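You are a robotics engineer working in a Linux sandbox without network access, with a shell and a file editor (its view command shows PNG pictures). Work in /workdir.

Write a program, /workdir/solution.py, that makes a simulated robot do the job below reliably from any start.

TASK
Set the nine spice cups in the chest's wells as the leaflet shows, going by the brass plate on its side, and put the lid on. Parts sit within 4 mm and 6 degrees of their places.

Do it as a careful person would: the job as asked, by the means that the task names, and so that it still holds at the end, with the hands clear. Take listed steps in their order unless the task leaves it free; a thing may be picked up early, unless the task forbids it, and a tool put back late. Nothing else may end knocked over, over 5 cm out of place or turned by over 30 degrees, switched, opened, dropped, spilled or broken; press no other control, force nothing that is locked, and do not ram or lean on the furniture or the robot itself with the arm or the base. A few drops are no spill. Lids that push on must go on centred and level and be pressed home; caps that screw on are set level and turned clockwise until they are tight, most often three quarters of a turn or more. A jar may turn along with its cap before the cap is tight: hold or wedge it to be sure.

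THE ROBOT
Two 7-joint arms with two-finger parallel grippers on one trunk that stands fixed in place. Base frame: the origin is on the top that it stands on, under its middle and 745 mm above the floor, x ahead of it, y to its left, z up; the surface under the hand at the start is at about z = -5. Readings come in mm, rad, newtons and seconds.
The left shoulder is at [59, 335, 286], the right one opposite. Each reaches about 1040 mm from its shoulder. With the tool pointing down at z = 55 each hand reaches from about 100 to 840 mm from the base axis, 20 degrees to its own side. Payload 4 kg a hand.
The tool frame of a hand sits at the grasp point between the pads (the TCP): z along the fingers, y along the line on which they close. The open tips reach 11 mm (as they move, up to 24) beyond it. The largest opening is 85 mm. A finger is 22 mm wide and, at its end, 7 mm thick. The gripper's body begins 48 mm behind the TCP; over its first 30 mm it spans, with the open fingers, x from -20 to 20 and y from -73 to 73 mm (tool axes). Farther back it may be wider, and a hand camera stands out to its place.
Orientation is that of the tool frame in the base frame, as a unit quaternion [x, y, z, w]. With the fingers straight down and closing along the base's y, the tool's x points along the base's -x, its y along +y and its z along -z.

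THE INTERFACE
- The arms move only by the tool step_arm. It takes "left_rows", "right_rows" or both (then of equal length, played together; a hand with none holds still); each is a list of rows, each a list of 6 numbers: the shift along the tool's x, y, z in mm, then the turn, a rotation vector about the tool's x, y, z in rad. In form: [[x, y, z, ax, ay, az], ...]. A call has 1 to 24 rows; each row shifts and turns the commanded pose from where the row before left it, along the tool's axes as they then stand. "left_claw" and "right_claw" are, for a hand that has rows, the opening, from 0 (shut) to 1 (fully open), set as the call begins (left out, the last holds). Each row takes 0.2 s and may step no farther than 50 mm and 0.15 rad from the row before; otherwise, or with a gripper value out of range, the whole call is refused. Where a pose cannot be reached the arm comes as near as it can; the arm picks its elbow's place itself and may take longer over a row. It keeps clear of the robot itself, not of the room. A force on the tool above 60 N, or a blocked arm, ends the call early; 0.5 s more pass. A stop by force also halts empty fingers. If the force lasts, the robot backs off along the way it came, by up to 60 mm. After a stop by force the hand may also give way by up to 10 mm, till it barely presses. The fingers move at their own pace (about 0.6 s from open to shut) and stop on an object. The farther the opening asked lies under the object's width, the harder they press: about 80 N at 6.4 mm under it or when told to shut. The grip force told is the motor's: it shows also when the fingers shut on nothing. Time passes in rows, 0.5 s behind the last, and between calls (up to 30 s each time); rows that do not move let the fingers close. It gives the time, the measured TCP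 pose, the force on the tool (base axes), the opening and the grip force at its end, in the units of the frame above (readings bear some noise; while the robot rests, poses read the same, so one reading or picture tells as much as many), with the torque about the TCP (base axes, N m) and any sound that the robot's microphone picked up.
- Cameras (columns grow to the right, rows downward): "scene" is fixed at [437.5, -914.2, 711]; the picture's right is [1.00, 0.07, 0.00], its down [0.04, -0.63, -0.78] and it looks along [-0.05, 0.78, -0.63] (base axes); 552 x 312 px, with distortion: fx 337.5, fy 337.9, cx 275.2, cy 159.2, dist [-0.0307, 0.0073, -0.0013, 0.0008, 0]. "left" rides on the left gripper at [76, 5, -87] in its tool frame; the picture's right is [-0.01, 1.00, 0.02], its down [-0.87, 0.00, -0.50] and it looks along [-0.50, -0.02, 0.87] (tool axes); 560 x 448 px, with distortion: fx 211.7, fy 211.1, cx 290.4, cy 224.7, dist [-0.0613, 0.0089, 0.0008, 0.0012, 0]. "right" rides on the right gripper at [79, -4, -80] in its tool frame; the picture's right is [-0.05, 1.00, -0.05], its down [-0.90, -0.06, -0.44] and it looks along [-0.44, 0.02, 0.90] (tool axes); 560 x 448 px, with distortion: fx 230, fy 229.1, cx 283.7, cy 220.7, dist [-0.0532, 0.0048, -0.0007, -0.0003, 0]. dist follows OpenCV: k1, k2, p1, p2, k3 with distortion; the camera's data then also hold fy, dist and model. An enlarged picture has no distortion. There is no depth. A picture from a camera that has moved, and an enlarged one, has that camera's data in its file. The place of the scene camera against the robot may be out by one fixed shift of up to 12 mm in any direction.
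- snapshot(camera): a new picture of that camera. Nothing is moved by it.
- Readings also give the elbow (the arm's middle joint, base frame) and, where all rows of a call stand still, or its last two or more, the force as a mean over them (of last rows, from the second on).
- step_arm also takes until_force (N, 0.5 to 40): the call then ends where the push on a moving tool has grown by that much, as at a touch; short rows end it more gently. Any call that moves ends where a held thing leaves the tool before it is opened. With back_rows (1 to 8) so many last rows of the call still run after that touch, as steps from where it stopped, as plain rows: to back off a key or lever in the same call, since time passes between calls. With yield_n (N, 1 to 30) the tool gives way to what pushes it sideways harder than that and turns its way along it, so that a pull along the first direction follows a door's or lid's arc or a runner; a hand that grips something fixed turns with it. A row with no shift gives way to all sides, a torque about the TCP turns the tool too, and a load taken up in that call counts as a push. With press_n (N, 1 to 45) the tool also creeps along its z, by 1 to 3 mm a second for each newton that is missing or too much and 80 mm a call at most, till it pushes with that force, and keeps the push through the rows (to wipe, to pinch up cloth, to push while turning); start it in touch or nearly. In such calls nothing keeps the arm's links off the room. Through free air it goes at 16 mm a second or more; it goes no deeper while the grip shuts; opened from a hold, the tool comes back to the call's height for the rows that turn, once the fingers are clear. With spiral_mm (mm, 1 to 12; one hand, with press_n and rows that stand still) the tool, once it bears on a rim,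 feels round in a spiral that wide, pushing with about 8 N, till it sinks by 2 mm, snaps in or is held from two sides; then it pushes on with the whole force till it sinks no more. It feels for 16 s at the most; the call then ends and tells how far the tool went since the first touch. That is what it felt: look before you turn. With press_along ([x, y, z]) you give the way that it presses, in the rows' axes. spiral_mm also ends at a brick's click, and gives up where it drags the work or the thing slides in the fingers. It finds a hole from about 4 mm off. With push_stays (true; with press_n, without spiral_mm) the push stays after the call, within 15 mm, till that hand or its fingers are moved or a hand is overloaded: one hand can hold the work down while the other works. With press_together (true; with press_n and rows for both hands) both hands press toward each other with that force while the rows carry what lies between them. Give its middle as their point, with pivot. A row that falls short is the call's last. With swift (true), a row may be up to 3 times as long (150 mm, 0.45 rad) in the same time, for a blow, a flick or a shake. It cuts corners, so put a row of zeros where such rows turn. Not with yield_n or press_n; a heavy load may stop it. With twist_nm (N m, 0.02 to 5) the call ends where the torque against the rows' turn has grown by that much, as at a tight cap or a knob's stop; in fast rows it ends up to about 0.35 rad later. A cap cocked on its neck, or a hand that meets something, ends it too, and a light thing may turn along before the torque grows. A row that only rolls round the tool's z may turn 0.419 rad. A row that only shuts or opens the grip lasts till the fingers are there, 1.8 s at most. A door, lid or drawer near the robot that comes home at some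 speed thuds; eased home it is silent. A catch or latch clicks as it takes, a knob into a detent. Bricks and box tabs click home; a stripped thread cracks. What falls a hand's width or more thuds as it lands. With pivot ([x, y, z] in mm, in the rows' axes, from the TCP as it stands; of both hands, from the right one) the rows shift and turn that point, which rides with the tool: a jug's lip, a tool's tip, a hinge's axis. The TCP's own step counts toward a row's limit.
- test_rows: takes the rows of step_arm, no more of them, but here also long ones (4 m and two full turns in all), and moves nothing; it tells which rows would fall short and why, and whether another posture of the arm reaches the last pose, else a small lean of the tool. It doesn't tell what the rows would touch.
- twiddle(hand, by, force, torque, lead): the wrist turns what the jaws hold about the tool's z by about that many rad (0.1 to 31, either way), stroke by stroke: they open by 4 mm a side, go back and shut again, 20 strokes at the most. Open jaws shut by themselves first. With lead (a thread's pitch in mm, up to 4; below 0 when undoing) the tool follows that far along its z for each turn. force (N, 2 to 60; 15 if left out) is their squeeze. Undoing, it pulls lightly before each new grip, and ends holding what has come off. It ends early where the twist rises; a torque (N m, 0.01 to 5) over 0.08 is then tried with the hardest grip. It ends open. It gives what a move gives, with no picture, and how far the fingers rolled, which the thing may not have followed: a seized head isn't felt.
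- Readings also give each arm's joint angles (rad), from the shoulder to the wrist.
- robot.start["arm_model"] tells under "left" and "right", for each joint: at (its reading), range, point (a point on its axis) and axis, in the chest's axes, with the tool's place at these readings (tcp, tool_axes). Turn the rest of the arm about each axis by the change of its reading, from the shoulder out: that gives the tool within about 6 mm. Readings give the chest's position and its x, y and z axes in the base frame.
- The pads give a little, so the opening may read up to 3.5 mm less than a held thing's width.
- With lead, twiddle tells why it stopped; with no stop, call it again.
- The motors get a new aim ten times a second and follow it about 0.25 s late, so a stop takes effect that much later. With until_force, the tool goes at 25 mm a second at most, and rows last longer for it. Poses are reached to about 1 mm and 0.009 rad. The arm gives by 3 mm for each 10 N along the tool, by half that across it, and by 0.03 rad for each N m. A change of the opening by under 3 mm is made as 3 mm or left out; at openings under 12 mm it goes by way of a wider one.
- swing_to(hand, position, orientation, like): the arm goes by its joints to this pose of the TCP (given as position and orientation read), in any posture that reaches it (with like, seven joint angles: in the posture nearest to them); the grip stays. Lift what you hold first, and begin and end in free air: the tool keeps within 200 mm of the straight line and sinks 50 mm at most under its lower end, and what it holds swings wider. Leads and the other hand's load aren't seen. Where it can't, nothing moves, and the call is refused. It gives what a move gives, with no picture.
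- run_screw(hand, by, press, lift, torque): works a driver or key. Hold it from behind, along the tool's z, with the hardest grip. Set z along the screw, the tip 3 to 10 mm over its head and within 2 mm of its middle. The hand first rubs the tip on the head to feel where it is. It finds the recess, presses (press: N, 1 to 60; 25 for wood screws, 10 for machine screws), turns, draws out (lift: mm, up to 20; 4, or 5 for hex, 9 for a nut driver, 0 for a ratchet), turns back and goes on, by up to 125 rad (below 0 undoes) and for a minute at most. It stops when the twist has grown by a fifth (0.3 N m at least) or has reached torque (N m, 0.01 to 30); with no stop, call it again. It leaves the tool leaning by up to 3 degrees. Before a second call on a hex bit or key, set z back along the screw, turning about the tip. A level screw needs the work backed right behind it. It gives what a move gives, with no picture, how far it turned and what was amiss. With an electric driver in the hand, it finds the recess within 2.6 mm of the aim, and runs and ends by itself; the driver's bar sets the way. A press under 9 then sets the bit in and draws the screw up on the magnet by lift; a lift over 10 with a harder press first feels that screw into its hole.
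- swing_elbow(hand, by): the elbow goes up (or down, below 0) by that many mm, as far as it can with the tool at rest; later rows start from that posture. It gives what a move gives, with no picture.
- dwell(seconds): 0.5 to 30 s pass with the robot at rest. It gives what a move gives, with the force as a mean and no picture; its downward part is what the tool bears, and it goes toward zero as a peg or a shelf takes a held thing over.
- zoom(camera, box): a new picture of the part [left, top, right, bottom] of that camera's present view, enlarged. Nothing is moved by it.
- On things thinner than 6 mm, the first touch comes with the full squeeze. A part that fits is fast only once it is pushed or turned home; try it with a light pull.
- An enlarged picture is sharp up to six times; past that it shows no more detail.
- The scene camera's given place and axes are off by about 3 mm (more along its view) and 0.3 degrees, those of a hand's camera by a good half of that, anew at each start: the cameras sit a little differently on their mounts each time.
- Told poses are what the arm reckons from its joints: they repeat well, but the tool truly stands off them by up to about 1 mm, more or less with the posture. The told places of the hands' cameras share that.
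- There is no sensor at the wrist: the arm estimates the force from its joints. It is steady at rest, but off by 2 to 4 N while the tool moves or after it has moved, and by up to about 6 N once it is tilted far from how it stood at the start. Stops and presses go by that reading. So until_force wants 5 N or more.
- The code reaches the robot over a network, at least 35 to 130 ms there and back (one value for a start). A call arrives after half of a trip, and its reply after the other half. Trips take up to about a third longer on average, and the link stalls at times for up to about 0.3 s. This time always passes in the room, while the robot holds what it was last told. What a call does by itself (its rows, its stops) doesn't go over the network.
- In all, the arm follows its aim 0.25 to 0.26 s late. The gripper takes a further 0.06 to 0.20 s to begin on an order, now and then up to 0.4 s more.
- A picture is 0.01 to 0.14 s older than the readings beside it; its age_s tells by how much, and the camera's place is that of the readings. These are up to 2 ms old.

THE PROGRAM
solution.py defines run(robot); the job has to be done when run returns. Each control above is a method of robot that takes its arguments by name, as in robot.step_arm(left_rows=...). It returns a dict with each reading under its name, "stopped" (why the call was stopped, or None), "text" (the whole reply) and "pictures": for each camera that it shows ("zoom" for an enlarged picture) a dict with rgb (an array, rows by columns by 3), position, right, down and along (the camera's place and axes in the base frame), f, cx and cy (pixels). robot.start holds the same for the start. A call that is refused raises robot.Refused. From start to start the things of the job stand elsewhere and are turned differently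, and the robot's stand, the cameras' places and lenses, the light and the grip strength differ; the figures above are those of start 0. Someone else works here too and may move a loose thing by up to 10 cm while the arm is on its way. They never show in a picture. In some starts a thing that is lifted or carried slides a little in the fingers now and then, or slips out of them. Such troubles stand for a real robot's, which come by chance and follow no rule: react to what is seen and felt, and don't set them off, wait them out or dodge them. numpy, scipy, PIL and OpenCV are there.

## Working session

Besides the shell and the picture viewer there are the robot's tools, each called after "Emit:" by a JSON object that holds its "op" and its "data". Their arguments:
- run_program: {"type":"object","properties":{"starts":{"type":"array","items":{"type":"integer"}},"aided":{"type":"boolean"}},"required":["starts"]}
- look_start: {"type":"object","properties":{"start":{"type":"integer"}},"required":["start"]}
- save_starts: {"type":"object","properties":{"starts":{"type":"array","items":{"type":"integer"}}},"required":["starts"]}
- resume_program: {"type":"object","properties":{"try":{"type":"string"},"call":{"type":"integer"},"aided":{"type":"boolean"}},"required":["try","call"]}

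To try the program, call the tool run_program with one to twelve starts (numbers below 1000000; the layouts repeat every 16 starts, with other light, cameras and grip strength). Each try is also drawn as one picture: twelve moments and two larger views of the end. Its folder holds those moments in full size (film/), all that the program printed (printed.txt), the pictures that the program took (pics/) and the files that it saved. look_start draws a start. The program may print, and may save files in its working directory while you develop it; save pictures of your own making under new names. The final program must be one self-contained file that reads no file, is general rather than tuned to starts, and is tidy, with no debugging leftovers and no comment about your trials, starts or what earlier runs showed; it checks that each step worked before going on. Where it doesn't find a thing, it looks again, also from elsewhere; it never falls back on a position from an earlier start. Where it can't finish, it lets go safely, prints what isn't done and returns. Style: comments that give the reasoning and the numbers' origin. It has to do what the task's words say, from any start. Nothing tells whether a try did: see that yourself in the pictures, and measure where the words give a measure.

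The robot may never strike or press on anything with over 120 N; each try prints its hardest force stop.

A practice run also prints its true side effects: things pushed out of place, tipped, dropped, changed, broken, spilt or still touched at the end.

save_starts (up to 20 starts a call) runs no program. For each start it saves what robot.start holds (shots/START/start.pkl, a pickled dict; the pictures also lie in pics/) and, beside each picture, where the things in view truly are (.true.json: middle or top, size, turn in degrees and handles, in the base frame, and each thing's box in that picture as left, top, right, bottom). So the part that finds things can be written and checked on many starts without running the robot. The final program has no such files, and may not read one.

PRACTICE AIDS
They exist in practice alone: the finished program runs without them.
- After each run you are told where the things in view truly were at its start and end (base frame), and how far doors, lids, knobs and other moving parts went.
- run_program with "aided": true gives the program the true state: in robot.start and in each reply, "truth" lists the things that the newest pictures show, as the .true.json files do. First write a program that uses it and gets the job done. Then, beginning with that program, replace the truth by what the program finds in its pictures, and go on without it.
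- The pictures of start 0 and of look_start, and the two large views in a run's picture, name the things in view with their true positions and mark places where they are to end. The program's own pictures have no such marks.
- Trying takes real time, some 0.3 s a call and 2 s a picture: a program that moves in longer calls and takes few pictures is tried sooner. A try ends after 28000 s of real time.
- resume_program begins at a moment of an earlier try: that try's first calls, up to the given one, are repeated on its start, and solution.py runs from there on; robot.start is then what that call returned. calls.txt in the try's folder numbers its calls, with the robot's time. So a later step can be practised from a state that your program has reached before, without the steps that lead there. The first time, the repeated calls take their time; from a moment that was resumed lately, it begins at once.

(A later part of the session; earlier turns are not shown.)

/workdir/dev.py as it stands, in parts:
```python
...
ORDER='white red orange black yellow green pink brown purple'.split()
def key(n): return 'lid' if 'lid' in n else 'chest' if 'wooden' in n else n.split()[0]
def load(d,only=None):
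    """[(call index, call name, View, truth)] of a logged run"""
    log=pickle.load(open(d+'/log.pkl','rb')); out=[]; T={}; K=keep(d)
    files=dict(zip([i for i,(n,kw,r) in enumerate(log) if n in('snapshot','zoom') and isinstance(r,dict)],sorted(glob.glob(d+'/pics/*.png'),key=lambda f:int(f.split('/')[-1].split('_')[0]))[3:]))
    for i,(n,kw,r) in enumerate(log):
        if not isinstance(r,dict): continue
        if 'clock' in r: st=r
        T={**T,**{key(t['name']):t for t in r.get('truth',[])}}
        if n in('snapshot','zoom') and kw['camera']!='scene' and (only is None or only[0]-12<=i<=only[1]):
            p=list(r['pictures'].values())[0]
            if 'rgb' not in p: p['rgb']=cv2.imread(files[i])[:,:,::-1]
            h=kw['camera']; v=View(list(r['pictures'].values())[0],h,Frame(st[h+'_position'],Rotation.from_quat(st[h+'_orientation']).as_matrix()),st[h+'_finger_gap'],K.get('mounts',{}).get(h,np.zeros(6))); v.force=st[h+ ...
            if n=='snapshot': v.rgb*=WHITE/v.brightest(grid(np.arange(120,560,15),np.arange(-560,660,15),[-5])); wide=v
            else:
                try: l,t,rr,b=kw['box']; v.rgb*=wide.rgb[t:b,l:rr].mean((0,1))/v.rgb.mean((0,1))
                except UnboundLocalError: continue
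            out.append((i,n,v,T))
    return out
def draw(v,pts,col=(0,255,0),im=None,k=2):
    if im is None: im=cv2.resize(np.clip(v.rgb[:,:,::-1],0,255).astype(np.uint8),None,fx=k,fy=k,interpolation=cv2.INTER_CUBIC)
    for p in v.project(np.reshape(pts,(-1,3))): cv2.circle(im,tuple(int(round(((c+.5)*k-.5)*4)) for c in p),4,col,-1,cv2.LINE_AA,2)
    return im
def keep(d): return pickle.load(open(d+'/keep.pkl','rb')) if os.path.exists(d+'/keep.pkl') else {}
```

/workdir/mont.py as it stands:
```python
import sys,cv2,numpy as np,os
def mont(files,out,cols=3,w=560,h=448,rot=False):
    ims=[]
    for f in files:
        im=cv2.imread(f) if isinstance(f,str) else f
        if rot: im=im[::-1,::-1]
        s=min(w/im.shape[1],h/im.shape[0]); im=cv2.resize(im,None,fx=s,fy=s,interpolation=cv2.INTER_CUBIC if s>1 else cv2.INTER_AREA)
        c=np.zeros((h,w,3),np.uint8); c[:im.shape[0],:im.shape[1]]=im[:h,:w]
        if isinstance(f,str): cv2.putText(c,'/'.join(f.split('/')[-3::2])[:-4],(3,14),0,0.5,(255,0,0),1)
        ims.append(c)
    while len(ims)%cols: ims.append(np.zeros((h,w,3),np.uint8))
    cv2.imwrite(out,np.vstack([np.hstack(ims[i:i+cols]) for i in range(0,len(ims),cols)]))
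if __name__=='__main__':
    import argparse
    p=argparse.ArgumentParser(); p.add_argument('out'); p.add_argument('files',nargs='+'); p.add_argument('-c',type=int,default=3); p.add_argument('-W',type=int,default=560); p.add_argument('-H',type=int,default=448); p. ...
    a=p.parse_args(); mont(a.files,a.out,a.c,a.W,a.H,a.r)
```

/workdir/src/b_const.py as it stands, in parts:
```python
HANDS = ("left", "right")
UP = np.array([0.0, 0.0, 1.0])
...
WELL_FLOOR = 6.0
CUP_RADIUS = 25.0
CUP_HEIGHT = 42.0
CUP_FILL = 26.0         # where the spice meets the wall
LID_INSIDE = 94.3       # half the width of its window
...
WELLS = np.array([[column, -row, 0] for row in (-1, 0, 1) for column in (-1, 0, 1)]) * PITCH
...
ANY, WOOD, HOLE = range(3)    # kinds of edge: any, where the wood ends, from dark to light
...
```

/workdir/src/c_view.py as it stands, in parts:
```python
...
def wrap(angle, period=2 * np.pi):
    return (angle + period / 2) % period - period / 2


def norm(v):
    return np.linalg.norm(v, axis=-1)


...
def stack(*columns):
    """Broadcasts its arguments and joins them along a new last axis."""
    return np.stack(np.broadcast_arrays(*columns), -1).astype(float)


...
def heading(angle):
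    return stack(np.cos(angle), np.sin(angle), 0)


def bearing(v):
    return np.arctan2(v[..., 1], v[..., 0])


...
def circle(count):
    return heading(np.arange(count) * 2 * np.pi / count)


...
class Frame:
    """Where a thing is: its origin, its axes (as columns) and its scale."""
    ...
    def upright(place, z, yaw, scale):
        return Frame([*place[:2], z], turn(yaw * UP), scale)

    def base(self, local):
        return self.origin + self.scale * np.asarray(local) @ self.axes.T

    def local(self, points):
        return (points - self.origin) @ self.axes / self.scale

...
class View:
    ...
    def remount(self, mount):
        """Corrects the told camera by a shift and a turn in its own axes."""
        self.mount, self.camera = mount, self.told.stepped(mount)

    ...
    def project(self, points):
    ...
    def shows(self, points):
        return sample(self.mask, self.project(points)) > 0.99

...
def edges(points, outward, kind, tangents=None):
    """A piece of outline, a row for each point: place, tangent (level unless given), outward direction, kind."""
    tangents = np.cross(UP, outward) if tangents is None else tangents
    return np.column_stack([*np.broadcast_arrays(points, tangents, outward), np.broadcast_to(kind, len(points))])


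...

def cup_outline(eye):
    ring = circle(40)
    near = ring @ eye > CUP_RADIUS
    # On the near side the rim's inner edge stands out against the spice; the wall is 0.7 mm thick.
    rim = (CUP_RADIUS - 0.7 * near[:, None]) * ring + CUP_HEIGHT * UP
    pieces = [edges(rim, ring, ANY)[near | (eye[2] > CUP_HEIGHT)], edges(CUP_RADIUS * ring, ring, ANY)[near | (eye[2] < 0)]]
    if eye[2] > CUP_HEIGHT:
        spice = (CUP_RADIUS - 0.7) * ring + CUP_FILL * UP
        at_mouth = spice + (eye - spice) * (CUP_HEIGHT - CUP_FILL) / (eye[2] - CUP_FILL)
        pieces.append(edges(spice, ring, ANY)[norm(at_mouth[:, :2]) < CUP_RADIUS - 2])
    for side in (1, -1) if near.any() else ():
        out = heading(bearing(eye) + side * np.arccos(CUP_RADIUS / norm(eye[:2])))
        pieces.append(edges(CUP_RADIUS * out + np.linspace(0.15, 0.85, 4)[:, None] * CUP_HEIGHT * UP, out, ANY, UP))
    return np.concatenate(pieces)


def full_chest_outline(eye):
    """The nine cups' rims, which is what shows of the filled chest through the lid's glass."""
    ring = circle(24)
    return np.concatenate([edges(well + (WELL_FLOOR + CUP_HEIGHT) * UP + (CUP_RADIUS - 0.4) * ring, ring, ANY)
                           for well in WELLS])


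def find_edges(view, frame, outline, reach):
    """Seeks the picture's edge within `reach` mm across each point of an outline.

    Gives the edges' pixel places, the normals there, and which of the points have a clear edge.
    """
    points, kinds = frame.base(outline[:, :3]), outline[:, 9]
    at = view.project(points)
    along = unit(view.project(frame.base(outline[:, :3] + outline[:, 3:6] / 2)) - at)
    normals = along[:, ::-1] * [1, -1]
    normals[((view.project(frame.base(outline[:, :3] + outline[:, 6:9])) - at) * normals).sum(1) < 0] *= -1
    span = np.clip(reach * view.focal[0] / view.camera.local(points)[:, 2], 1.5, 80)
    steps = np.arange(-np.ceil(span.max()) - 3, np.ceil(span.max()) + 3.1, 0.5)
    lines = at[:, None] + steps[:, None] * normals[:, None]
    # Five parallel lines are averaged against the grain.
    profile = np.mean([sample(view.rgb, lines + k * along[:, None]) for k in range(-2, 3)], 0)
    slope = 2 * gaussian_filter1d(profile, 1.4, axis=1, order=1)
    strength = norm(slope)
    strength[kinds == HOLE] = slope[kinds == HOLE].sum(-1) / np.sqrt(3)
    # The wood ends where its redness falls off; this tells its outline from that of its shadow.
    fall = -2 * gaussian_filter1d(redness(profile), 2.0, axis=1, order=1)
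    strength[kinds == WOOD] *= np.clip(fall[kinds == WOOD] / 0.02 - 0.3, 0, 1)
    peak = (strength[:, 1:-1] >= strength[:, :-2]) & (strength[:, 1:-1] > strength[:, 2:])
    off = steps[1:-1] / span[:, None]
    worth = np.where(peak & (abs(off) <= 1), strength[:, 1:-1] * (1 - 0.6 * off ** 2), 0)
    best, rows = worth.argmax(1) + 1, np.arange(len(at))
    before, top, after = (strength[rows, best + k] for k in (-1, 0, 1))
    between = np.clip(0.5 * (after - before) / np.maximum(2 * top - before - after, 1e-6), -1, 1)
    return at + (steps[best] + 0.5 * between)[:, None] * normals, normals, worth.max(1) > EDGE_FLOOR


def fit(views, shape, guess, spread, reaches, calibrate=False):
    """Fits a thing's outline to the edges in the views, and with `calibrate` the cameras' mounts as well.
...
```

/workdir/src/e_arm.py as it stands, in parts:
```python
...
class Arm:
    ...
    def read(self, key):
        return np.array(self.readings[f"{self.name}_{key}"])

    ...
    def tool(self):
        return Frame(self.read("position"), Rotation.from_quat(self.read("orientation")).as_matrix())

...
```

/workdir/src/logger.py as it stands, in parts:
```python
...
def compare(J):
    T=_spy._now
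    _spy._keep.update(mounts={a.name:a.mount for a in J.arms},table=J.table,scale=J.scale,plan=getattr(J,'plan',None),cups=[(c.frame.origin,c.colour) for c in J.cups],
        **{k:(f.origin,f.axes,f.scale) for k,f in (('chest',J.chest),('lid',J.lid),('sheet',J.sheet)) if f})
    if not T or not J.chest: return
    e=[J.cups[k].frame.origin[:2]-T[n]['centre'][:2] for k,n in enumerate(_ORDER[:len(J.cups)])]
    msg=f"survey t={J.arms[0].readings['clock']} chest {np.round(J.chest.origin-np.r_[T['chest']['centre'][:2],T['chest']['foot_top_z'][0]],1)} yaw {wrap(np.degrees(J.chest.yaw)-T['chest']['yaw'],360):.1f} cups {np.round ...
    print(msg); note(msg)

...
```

View /workdir/tmp/pads.png

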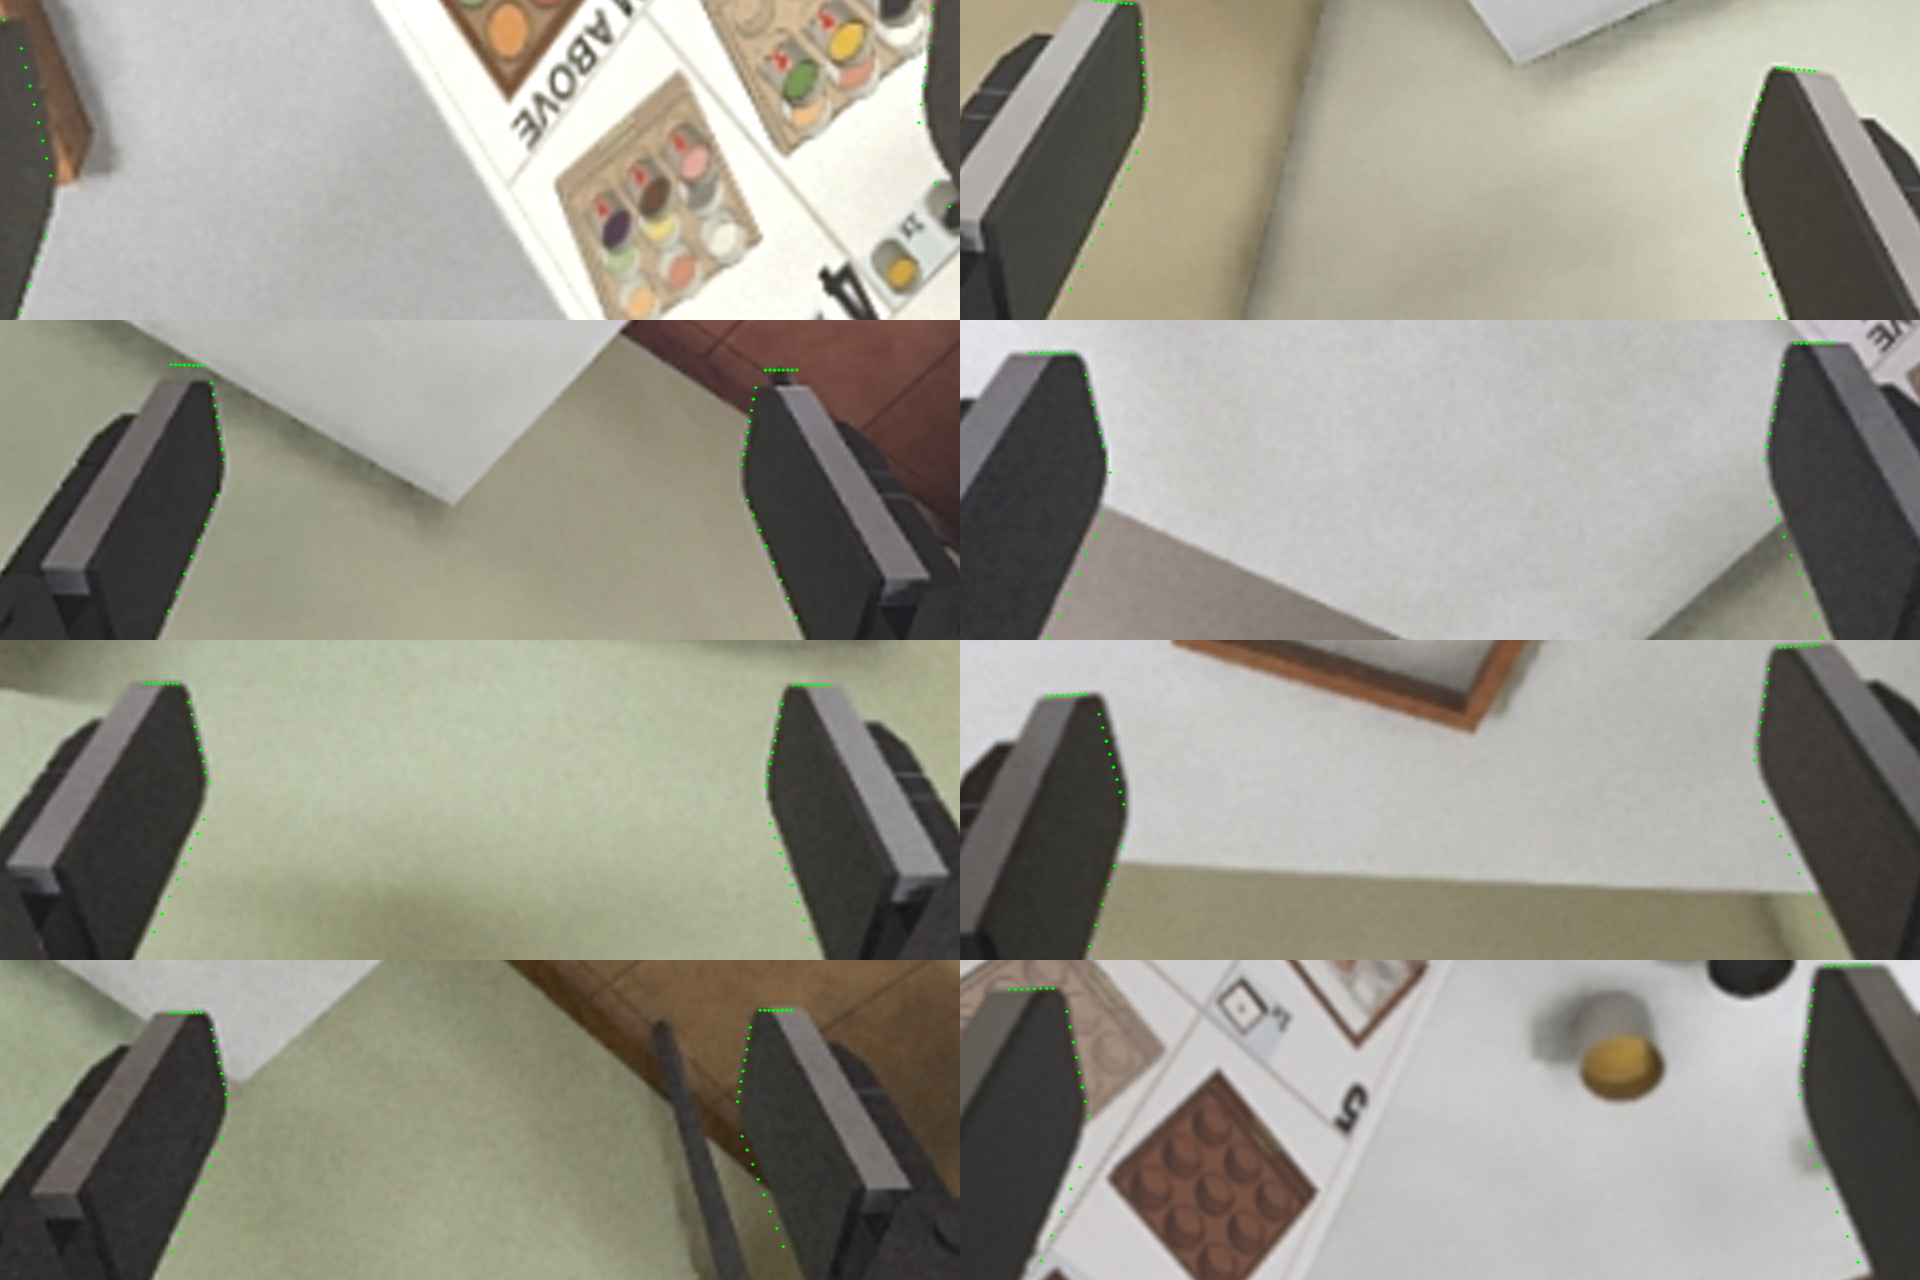

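```bash
cd /workdir && cat > tmp/t.py <<'E'
from dev import *
def pads(toe,gap=85.2,tip=11,thick=7,half=11):
    t=np.linspace(.2,.8,8); X,Y,Z=np.eye(3); out=[]
    for side in (1,-1):
        out+=[edges(stack(half,side*(gap/2+thick*t),tip),Z,ANY,Y),edges(stack(half*(2*t-1),side*gap/2,tip),-side*Y,HOLE,X),
              edges(stack(-half,side*(gap/2+toe*36*t),tip-36*t),-side*Y,HOLE,Z)]
    o=np.concatenate(out); return lambda eye:o
S=[]
for d in sorted(glob.glob('runs/009*')):
    D=load(d,(0,60))
    for h in HANDS:
        V=[v for i,n,v,T in D if v.hand==h and n=='snapshot'][:6]
        for v in V: v.remount(np.zeros(6)); v.mask[:]=1
        S.append((d,h,V,[v for i,n,v,T in D if v.hand==h and n=='zoom'][:3],D[-1][3]))
for toe in (0,.02,.04,.06,.08):
    print(toe,np.mean([fit([v],pads(toe),v.tool,[3,3,3,0,0,0,0],(5,2,1.2))[1] for d,h,V,Z,T in S for v in V[2:5]]))
for d,h,V,Z,T in S:
    o=[fit([v],pads(.05),v.tool,[3,3,3,0,0,0,0],(5,2,1.2)) for v in V]; P=np.array([v.tool.local(f.origin) for v,(f,s) in zip(V,o)])
    ch=Frame(*keep(d)['chest'])
    f,sh=fit(Z,chest_outline,Frame.upright(ch.origin,T['chest']['foot_top_z'][0],ch.yaw,ch.scale),[5,5,0,0,0,.05,.04],(6,3,1.5,1),True); v=Z[0]
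    app=v.tool.local(v.told.base(v.camera.local(v.tool.origin)))
    print(d[5:],h,'pads',np.median(P,0),'sd',P.std(0),'share',np.round([s for f,s in o],1),'chest',app,'diff',np.median(P,0)-app)
E
python3 - < tmp/t.py
```

```text
0 0.6848958333333334
0.02 0.8055555555555555
0.04 0.9131944444444443
0.06 0.9140625
0.08 0.8715277777777777
009_start10 left pads [0.82 0.38 1.02] sd [0.21 0.16 0.19] share [0.9 0.9 0.9 0.9 0.9 0.9] chest [3.01 1.15 3.3 ] diff [-2.18 -0.77 -2.28]
009_start10 right pads [0.65 0.06 0.38] sd [0.15 0.25 0.15] share [0.9 0.9 0.9 0.9 0.8 0.9] chest [4.01 0.42 2.59] diff [-3.36 -0.36 -2.21]
009_start11 left pads [-0.33  0.7   0.47] sd [0.3  0.29 0.28] share [0.9 0.9 0.9 0.9 0.9 1. ] chest [1.77 0.01 0.64] diff [-2.1   0.69 -0.16]
009_start11 right pads [ 0.52 -0.65 -0.22] sd [0.11 0.17 0.13] share [0.9 1.  1.  1.  0.9 1. ] chest [ 3.66 -1.24 -2.18] diff [-3.15  0.59  1.96]
009_start12 left pads [ 0.83  0.89 -0.08] sd [0.09 0.16 0.14] share [0.9 1.  1.  1.  1.  0.9] chest [ 3.27  0.1  -1.03] diff [-2.44  0.79  0.94]
009_start12 right pads [-2.07 -1.69 -0.87] sd [0.3  0.15 0.2 ] share [1.  0.9 0.8 0.9 0.9 0.9] chest [ 0.28 -2.16  0.2 ] diff [-2.34  0.47 -1.06]
009_start13 left pads [-2.2   2.08  1.17] sd [0.16 0.16 0.14] share [0.8 0.9 0.9 0.9 1.  0.9] chest [-0.79  2.48  2.23] diff [-1.41 -0.39 -1.06]
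009_start13 right pads [-0.12 -0.7  -1.81] sd [0.99 0.59 1.26] share [0.9 0.9 0.9 0.9 0.8 0.9] chest [ 1.66 -0.7  -0.52] diff [-1.78  0.   -1.29]
```

```bash
cd /workdir && cat > tmp/t.py <<'E'
from dev import *
def pads(toe,gap=85.2,tip=11,thick=7,half=11):
    t=np.linspace(.2,.8,8); X,Y,Z=np.eye(3); out=[]
    for side in (1,-1):
        out+=[edges(stack(half,side*(gap/2+thick*t),tip),Z,ANY,Y),edges(stack(half*(2*t-1),side*gap/2,tip),-side*Y,HOLE,X),
              edges(stack(-half,side*(gap/2+toe*36*t),tip-36*t),-side*Y,HOLE,Z)]
    o=np.concatenate(out); return lambda eye:o
ims=[]
for d in sorted(glob.glob('runs/005*')):
    D=load(d)
    for h in HANDS:
        V=[copy.copy(v) for i,n,v,T in D if v.hand==h and n=='snapshot'][:1]
        for v in V: v.mask=np.ones_like(v.mask)
        f,s=fit(V,pads(.05),v.tool,[3,3,3,0,0,0,0],(5,2,1.2)); pad=v.tool.local(f.origin); E=[];F=[];G=[];Sh=[]
        for i,n,v,T in D:
            if n!='zoom' or v.hand!=h: continue
            name=min(ORDER,key=lambda k:norm(np.array(T[k]['centre'])-v.tool.origin)); c=T[name]; sc=T['chest']['size'][0]/217
            if c['tilt']>1: continue
            g=Frame.upright(c['centre'],c['centre'][2]-21*sc,v.tool.yaw,sc)
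            f,sh=fit([v],cup_outline,Frame(g.origin+v.tool.axes@pad,g.axes,sc),[3,3,3,0,0,0,0],(5,3,1.5,1))
            if sh>.7: (E if v.force>3 else F).append((f.origin-g.origin)@v.tool.axes-pad)
            if v.force>3:
                f2,sh2=fit([v],cup_outline,f,[3,3,3,.05,.05,0,0],(2,1)); G.append(Rotation.from_matrix(g.axes.T@f2.axes).as_rotvec()[:2]); Sh.append(sh2)
                if len(Sh)in(1,7) and len(ims)<12: ims.append(draw(v,f2.base(cup_outline(f2.local(v.camera.origin))[:,:3])))
        if E: print(d[5:],h,'pad',pad,round(s,2),'held-pad',np.mean(E,0),np.std(E,0),len(E),'hover-pad',np.mean(F,0),'lean',np.degrees(np.mean(G,0)),np.degrees(np.std(G,0)),round(min(Sh),2))
mont.mont(ims,'tmp/held.png',4,500,400)
E
python3 - < tmp/t.py
```

```text
005_start0 left pad [-2.11  0.94  0.49] 0.98 held-pad [ 0.99 -0.36  1.06] [0.29 0.41 0.34] 5 hover-pad [1.36 0.01 2.32] lean [ 0.07 -0.84] [0.16 0.21] 0.92
005_start0 right pad [-2.76 -1.14  4.12] 0.96 held-pad [1.27 0.25 1.57] [0.15 0.31 0.38] 3 hover-pad [1.49 0.3  2.71] lean [ 0.08 -1.13] [0.25 0.21] 0.86
005_start2 left pad [-0.46  0.64  1.18] 0.94 held-pad [ 1.45 -0.56  1.21] [0.77 0.1  0.39] 4 hover-pad [ 1.4  -0.43  2.37] lean [ 0.03 -0.79] [0.42 0.07] 0.94
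005_start2 right pad [-3.62 -0.5   3.42] 0.9 held-pad [1.45 0.38 0.61] [0.38 0.48 0.43] 3 hover-pad [1.62 0.26 1.56] lean [-0.24 -1.26] [0.2 0.4] 0.83
005_start3 left pad [ 0.65  1.15 -3.96] 0.92 held-pad [1.81 0.45 0.69] [0.56 0.5  0.56] 6 hover-pad [1.47 0.66 1.38] lean [ 0.1  -0.98] [0.26 0.3 ] 0.89
005_start3 right pad [-1.09 -0.86  0.63] 0.96 held-pad [ 2.41  0.58 -0.32] [0. 0. 0.] 1 hover-pad [2.09 0.39 1.15] lean [ 0.09 -0.63] [0. 0.] 0.97
005_start5 left pad [-1.11  0.87 -0.54] 0.92 held-pad [1.26 1.15 1.05] [0.11 0.3  0.25] 3 hover-pad [2.15 0.59 2.  ] lean [ 0.36 -1.13] [0.4  0.12] 0.89
005_start5 right pad [-0.75 -0.04  0.27] 0.9 held-pad [1.41 0.16 1.19] [0.23 0.17 0.04] 4 hover-pad [ 1.77 -0.02  2.32] lean [-0.21 -1.12] [0.19 0.12] 0.91
005_start6 left pad [-0.63  2.85  0.97] 0.9 held-pad [ 1.53 -0.06  0.34] [0.15 0.18 0.33] 3 hover-pad [1.69 0.56 2.39] lean [ 0.19 -0.77] [0.22 0.25] 0.87
005_start6 right pad [-0.52 -0.88 -0.67] 0.94 held-pad [1.1  0.07 0.79] [0.49 0.37 0.44] 6 hover-pad [1.04 0.37 2.63] lean [ 0.02 -1.36] [0.23 0.27] 0.88
005_start7 left pad [ 0.26  1.75 -2.29] 0.83 held-pad [1.18 0.72 0.75] [0.28 0.61 0.37] 6 hover-pad [1.06 0.74 1.89] lean [ 0.11 -0.95] [0.1  0.12] 0.94
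005_start7 right pad [-2.21  0.51  1.56] 0.98 held-pad [ 1.4  -0.75  0.79] [0.11 0.07 0.12] 3 hover-pad [ 0.99 -0.56  1.36] lean [-0.26 -0.93] [0.2 0.1] 0.94
005_start8 left pad [-0.39  1.26 -2.98] 0.9 held-pad [1.16 0.62 0.53] [0.36 0.5  0.27] 7 hover-pad [1.33 0.28 2.17] lean [ 0.15 -1.2 ] [0.22 0.14] 0.94
005_start9 left pad [ 1.52 -0.44  0.19] 0.92 held-pad [1.77 0.21 0.58] [0.28 0.38 0.28] 7 hover-pad [ 1.42 -0.45  2.28] lean [-0.19 -0.75] [0.17 0.18] 0.93
005_start9 right pad [-2.35  1.56  0.53] 1.0 held-pad [2.38 0.03 1.23] [0.59 0.43 0.25] 2 hover-pad [2.04 0.4  2.71] lean [ 0.47 -0.68] [0.36 0.02] 0.98
```

```bash
cd /workdir && cat > tmp/t2.py <<'E'
from dev import *
import json
R=[]
for s in range(16):
    T={}
    for f in glob.glob(f'shots/{s}/**/*.true.json',recursive=True):
        j=json.load(open(f)); j=j if isinstance(j,list) else j.get('things',j)
        for t in j: T[key(t['name'])]=t
    c=[T[n] for n in ORDER if n in T][0]
    if 'lid' in T: R.append(np.r_[c['size'],T['chest']['size'],T['lid']['size']]/T['chest']['size'][0]*217)
print(np.mean(R,0),np.std(R,0))
# per-piece residuals (mm, outward) of the cup outline with the cup upright
res={}
for d in sorted(glob.glob('runs/005*')):
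    for i,n,v,T in load(d):
        if n!='zoom': continue
        name=min(ORDER,key=lambda k:norm(np.array(T[k]['centre'])-v.tool.origin)); c=T[name]; sc=T['chest']['size'][0]/217
        if c['tilt']>1: continue
        g=Frame.upright(c['centre'],c['centre'][2]-21*sc,v.tool.yaw,sc)
        f,sh=fit([v],cup_outline,g,[3,3,3,0,0,0,0],(5,3,1.5,1))
        if sh<.75: continue
        e=f.local(v.camera.origin); o=cup_outline(e); o=o[v.shows(f.base(o[:,:3]))]
        at,nr,cl=find_edges(v,f,o,1.2); P=f.base(o[:,:3]); r=((at-v.project(P))*nr).sum(1)*v.camera.local(P)[:,2]/v.focal[0]
        ang=np.abs(np.degrees(wrap(bearing(o[:,:3])-bearing(e))))
        for z,a,x,k,t in zip(o[:,2],ang,r,cl,o[:,5]):
            if k: res.setdefault((bool(v.force>3),'side' if t else 'z%d'%z,int(z) if t else int(a//30*30)),[]).append(x)
for k in sorted(res): print(k,len(res[k]),np.percentile(res[k],[15,50,85]))
E
python3 - < tmp/t2.py
```

```text
[ 50.34  50.34  42.21 217.   218.19  28.12 217.   217.    59.27] [0.24 0.24 0.28 0.   0.41 0.25 0.   0.   0.27]
(False, 'side', 6) 141 [0.02 0.34 0.49]
(False, 'side', 16) 142 [0.16 0.36 0.48]
(False, 'side', 25) 142 [0.13 0.35 0.46]
(False, 'side', 35) 145 [-0.64 -0.46 -0.21]
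(False, 'z0', 0) 481 [-0.59 -0.31 -0.13]
(False, 'z0', 30) 479 [-0.33 -0.07  0.14]
(False, 'z0', 60) 189 [-0.08  0.19  0.36]
(False, 'z26', 60) 2 [-0.18 -0.17 -0.16]
(False, 'z26', 90) 424 [-0.07  0.03  0.12]
(False, 'z26', 120) 453 [0.1  0.18 0.28]
(False, 'z26', 150) 451 [0.16 0.26 0.39]
(False, 'z42', 0) 484 [0.04 0.13 0.36]
(False, 'z42', 30) 482 [-0.02  0.17  0.41]
(False, 'z42', 60) 485 [-0.33 -0.1   0.37]
(False, 'z42', 90) 487 [-0.22 -0.11 -0.02]
(False, 'z42', 120) 480 [-0.16 -0.09 -0.03]
(False, 'z42', 150) 459 [-0.15 -0.09 -0.01]
(True, 'side', 6) 110 [0.2  0.37 0.52]
(True, 'side', 16) 102 [0.14 0.35 0.47]
(True, 'side', 25) 62 [0.1  0.31 0.53]
(True, 'side', 35) 5 [-0.6   0.12  0.17]
(True, 'z0', 0) 358 [-0.62 -0.37 -0.22]
(True, 'z0', 30) 368 [-0.33 -0.11  0.08]
(True, 'z0', 60) 142 [0.06 0.23 0.4 ]
(True, 'z26', 90) 212 [-0.12 -0.04  0.03]
(True, 'z26', 120) 356 [-0.02  0.03  0.09]
(True, 'z26', 150) 344 [0.02 0.06 0.12]
(True, 'z42', 0) 366 [0.14 0.4  0.72]
(True, 'z42', 30) 327 [0.05 0.27 0.61]
(True, 'z42', 60) 3 [0.57 0.6  0.97]
(True, 'z42', 90) 58 [-0.45 -0.3  -0.17]
(True, 'z42', 120) 72 [-0.44 -0.29 -0.15]
(True, 'z42', 150) 15 [-0.22 -0.18 -0.12]
```

View /workdir/tmp/held.png

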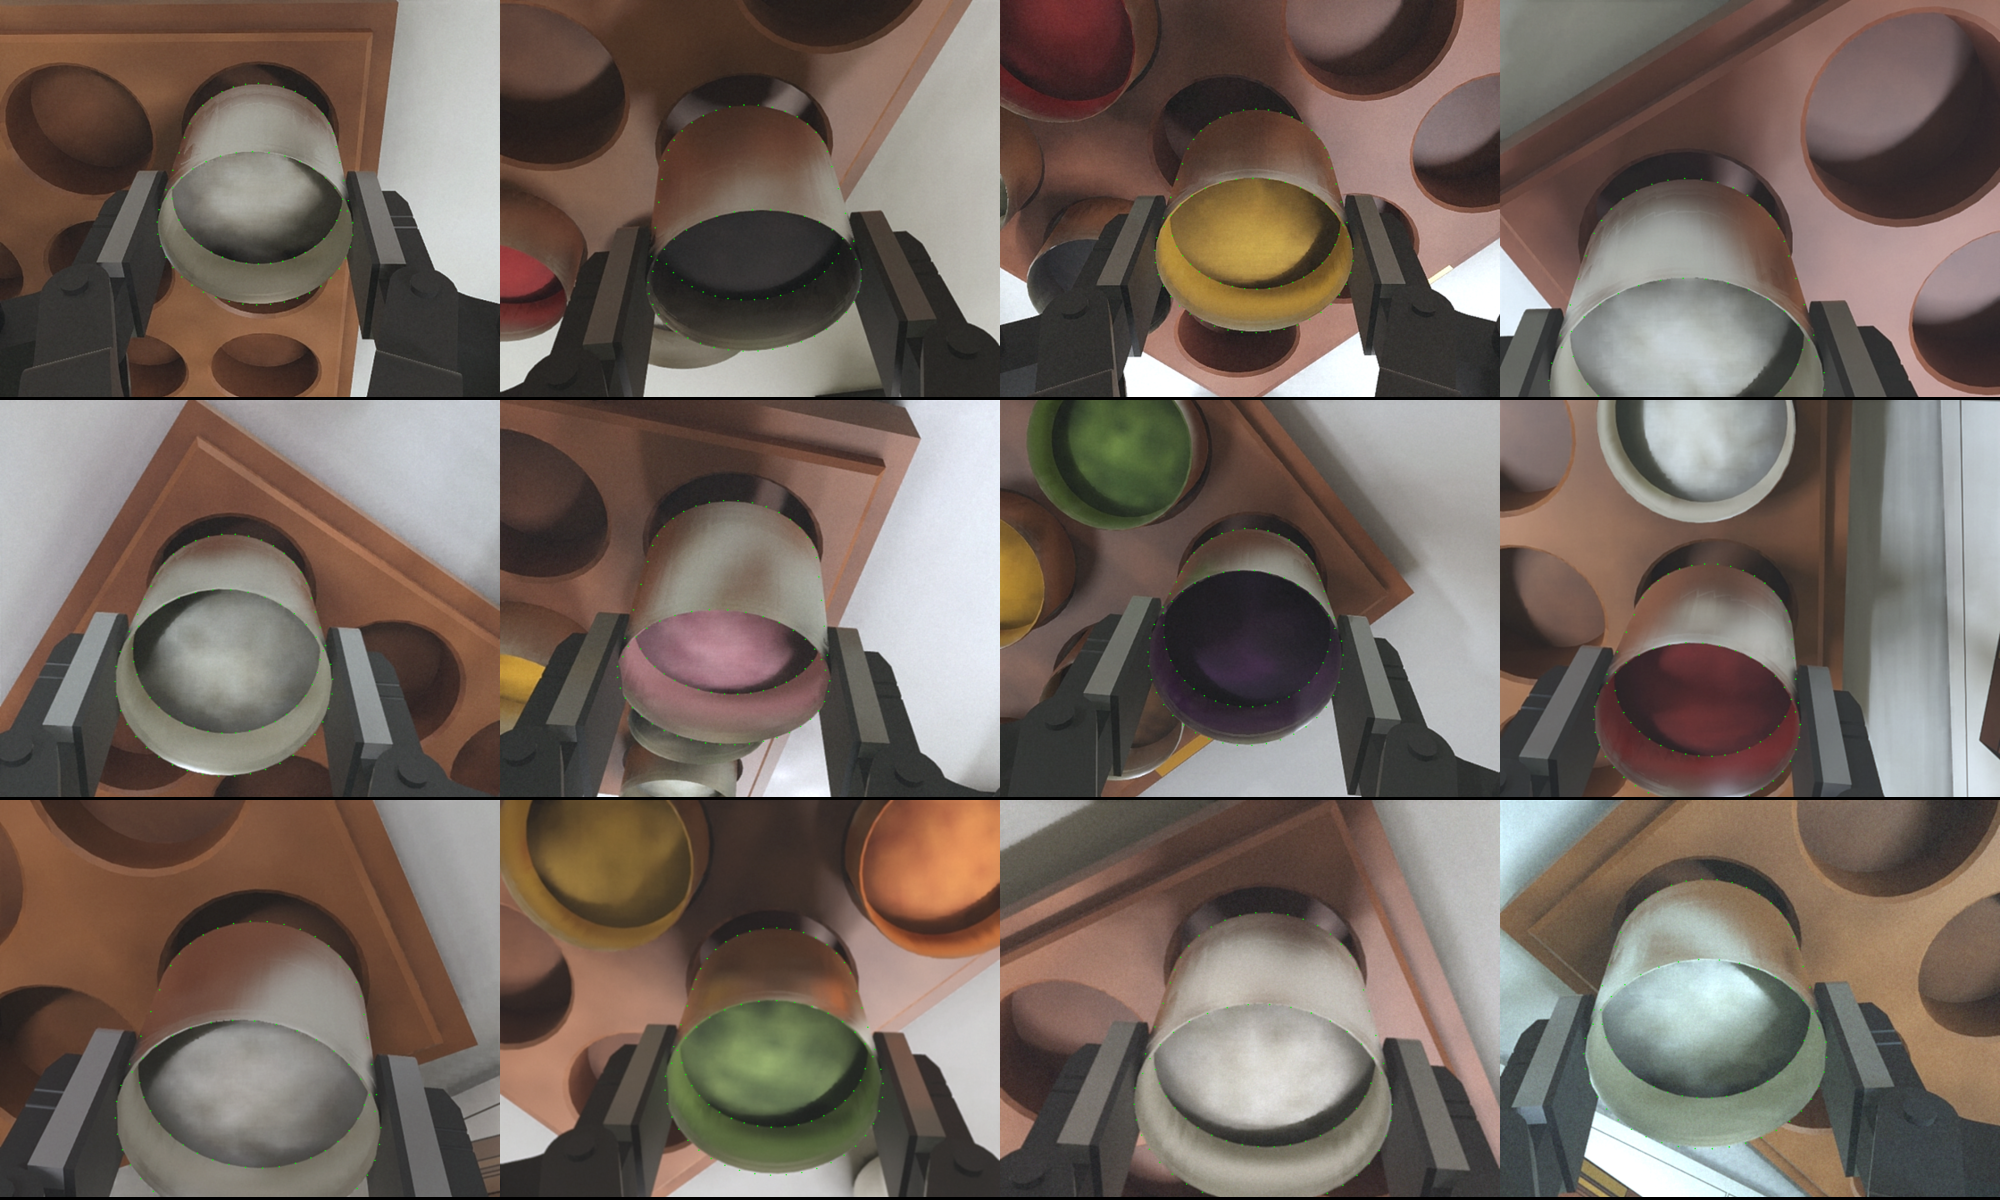

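```bash
cd /workdir && python3 - <<'E'
s=open('/workdir/src/c_view.py').read()
a=s.index('def cup_outline'); b=s.index('def find_edges')
s=s[:a]+'''def cup_outline(eye):
    ring = circle(40)
    near = ring @ eye > CUP_RADIUS
    pieces = [edges(CUP_MOUTH * ring + CUP_HEIGHT * UP, ring, ANY)[near | (eye[2] > CUP_HEIGHT)],
              edges(CUP_RADIUS * ring + CUP_HEEL * UP, ring, ANY)[near | (eye[2] < 0)]]
    if eye[2] > CUP_HEIGHT:
        spice = CUP_MOUTH * ring + CUP_FILL * UP
        at_mouth = spice + (eye - spice) * (CUP_HEIGHT - CUP_FILL) / (eye[2] - CUP_FILL)
        pieces.append(edges(spice, ring, ANY)[norm(at_mouth[:, :2]) < CUP_MOUTH - 1.5])
    for side in (1, -1) if near.any() else ():
        out = heading(bearing(eye) + side * np.arccos(CUP_RADIUS / norm(eye[:2])))
        pieces.append(edges(CUP_RADIUS * out + np.linspace(0.15, 0.7, 5)[:, None] * CUP_HEIGHT * UP, out, ANY, UP))
    return np.concatenate(pieces)


def full_chest_outline(eye):
    """The nine cups' rims, which is what shows of the filled chest through the lid's glass."""
    ring = circle(24)
    return np.concatenate([edges(well + (WELL_FLOOR + CUP_HEIGHT) * UP + CUP_MOUTH * ring, ring, ANY) for well in WELLS])


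def pad_outline(eye):
    """The dark pads of the open hand in the tool's frame: their ends, and their lower edges, which toe in by 3 degrees."""
    share, (x, y, z) = np.linspace(0.2, 0.8, 8), np.eye(3)
    top, half_gap, end = PAD_CORNER
    return np.concatenate([piece for side in (1, -1) for piece in (
        edges(stack(top, side * (half_gap + 7 * share), end), z, ANY, y),
        edges(stack(top - 22 * share, side * half_gap, end), -side * y, HOLE, x),
        edges(stack(top - 22, side * (half_gap + 1.8 * share), end - 36 * share), -side * y, HOLE, z))])


'''+s[b:]
open('/workdir/src/c_view.py','w').write(s)
s=open('/workdir/src/b_const.py').read()
s=s.replace("CUP_FILL = 26.0 ","CUP_MOUTH = 24.3        # radius of the rim, which is rolled inward\nCUP_HEEL = 2.0          # height of the bevel round its foot\nCUP_FILL = 26.0 ")
s=s.replace("MAST = ","PAD_CORNER = (11.0, 42.6, 11.0)    # the inner corner of an open pad's end, on the camera's side\nMAST = ")
open('/workdir/src/b_const.py','w').write(s)
E
sed -i 's#/217$#/215.7#; s#\[0\]/217#[0]/215.7#' tmp/t.py tmp/t2.py; python3 - < tmp/t2.py | tail -n +2 & python3 - < tmp/t.py > tmp/o.txt; wait; cat tmp/o.txt
```

```text
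(False, 'side', 6) 151 [-0.19  0.04  0.18]
(False, 'side', 12) 154 [-0.1   0.05  0.16]
(False, 'side', 17) 151 [-0.04  0.05  0.14]
(False, 'side', 23) 153 [-0.05  0.04  0.15]
(False, 'side', 29) 151 [-0.1   0.04  0.15]
(False, 'z2', 0) 514 [-0.35 -0.17 -0.03]
(False, 'z2', 30) 511 [-0.23 -0.09  0.05]
(False, 'z2', 60) 202 [-0.2  -0.03  0.11]
(False, 'z26', 60) 1 [-0.51 -0.51 -0.51]
(False, 'z26', 90) 415 [-0.37 -0.29 -0.21]
(False, 'z26', 120) 473 [-0.23 -0.15 -0.07]
(False, 'z26', 150) 471 [-0.15 -0.08  0.01]
(False, 'z42', 0) 518 [-0.07  0.05  0.17]
(False, 'z42', 30) 514 [-0.22  0.06  0.18]
(False, 'z42', 60) 519 [0.04 0.14 0.32]
(False, 'z42', 90) 520 [0.06 0.14 0.27]
(False, 'z42', 120) 509 [0.01 0.08 0.14]
(False, 'z42', 150) 472 [-0.01  0.04  0.08]
(True, 'side', 6) 144 [0.03 0.11 0.2 ]
(True, 'side', 12) 144 [0.03 0.1  0.14]
(True, 'side', 17) 128 [0.03 0.09 0.16]
(True, 'side', 23) 93 [0.02 0.11 0.2 ]
(True, 'side', 29) 42 [-0.7   0.08  0.31]
(True, 'z2', 0) 478 [-0.18 -0.13 -0.07]
(True, 'z2', 30) 474 [-0.11 -0.03  0.03]
(True, 'z2', 60) 190 [-0.01  0.04  0.12]
(True, 'z26', 90) 248 [-0.23 -0.15 -0.07]
(True, 'z26', 120) 432 [-0.08 -0.01  0.05]
(True, 'z26', 150) 432 [0.02 0.07 0.11]
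(True, 'z42', 0) 482 [0.06 0.22 0.39]
(True, 'z42', 30) 413 [-0.11  0.13  0.34]
(True, 'z42', 60) 5 [0.28 0.3  0.38]
(True, 'z42', 90) 95 [-0.04  0.08  0.17]
(True, 'z42', 120) 115 [-0.1   0.    0.11]
(True, 'z42', 150) 31 [-0.12 -0.09  0.02]
005_start0 left pad [-2.11  0.94  0.49] 0.98 held-pad [ 1.02 -0.35  1.23] [0.23 0.42 0.23] 5 hover-pad [1.59 0.04 1.41] lean [ 0.11 -0.29] [0.16 0.2 ] 0.94
005_start0 right pad [-2.76 -1.14  4.12] 0.96 held-pad [1.85 0.07 0.89] [0.14 0.34 0.31] 4 hover-pad [1.92 0.29 1.36] lean [-0.01 -0.46] [0.08 0.2 ] 0.94
005_start2 left pad [-0.46  0.64  1.18] 0.94 held-pad [ 1.54 -0.56  1.28] [0.66 0.13 0.35] 4 hover-pad [ 1.84 -0.42  1.13] lean [ 0.01 -0.2 ] [0.33 0.08] 0.96
005_start2 right pad [-3.62 -0.5   3.42] 0.9 held-pad [1.61 0.41 0.99] [0.24 0.36 0.27] 5 hover-pad [2.1  0.26 0.39] lean [-0.23 -0.43] [0.2  0.25] 0.91
005_start3 left pad [ 0.65  1.15 -3.96] 0.92 held-pad [2.21 0.54 0.39] [0.53 0.52 0.38] 8 hover-pad [1.89 0.64 0.22] lean [ 0.12 -0.36] [0.24 0.28] 0.96
005_start3 right pad [-1.09 -0.86  0.63] 0.96 held-pad [ 2.25  0.57 -0.07] [0. 0. 0.] 1 hover-pad [2.37 0.42 0.34] lean [ 0.17 -0.15] [0. 0.] 0.97
005_start5 left pad [-1.11  0.87 -0.54] 0.92 held-pad [2.1  0.82 0.58] [0.29 0.67 0.21] 4 hover-pad [2.73 0.63 0.54] lean [ 0.39 -0.47] [0.47 0.13] 0.9
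005_start5 right pad [-0.75 -0.04  0.27] 0.9 held-pad [1.95 0.02 0.89] [0.24 0.36 0.1 ] 5 hover-pad [2.25 0.01 1.08] lean [-0.15 -0.5 ] [0.18 0.14] 0.91
005_start6 left pad [-0.63  2.85  0.97] 0.9 held-pad [ 1.66 -0.01  0.15] [0.1  0.27 0.28] 3 hover-pad [2.25 0.57 0.92] lean [ 0.3  -0.18] [0.11 0.27] 0.93
005_start6 right pad [-0.52 -0.88 -0.67] 0.94 held-pad [1.55 0.05 0.48] [0.42 0.35 0.27] 6 hover-pad [1.64 0.41 1.12] lean [ 0.05 -0.71] [0.18 0.27] 0.91
005_start7 left pad [ 0.26  1.75 -2.29] 0.83 held-pad [1.22 0.71 0.89] [0.41 0.61 0.21] 6 hover-pad [1.44 0.78 0.58] lean [ 0.08 -0.39] [0.09 0.12] 0.91
005_start7 right pad [-2.21  0.51  1.56] 0.98 held-pad [ 1.91 -0.74  0.51] [0.11 0.05 0.11] 3 hover-pad [ 1.78 -0.55 -0.37] lean [-0.36 -0.34] [0.29 0.1 ] 0.96
005_start8 left pad [-0.39  1.26 -2.98] 0.9 held-pad [1.85 0.54 0.1 ] [0.34 0.47 0.26] 7 hover-pad [1.86 0.23 0.89] lean [ 0.1  -0.61] [0.29 0.16] 0.96
005_start8 right pad [ 0.38 -0.44 -0.67] 0.96 held-pad [1.91 0.8  0.32] [0.18 0.03 0.12] 2 hover-pad [ 2.59  0.4  -0.01] lean [ 0.17 -0.66] [0.21 0.  ] 0.97
005_start9 left pad [ 1.52 -0.44  0.19] 0.92 held-pad [1.94 0.22 0.57] [0.39 0.4  0.23] 7 hover-pad [ 1.88 -0.48  0.95] lean [-0.16 -0.14] [0.2  0.19] 0.95
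005_start9 right pad [-2.35  1.56  0.53] 1.0 held-pad [ 2.5  -0.05  1.17] [0.26 0.36 0.06] 2 hover-pad [2.41 0.33 1.65] lean [ 0.43 -0.14] [0.33 0.07] 0.98
```

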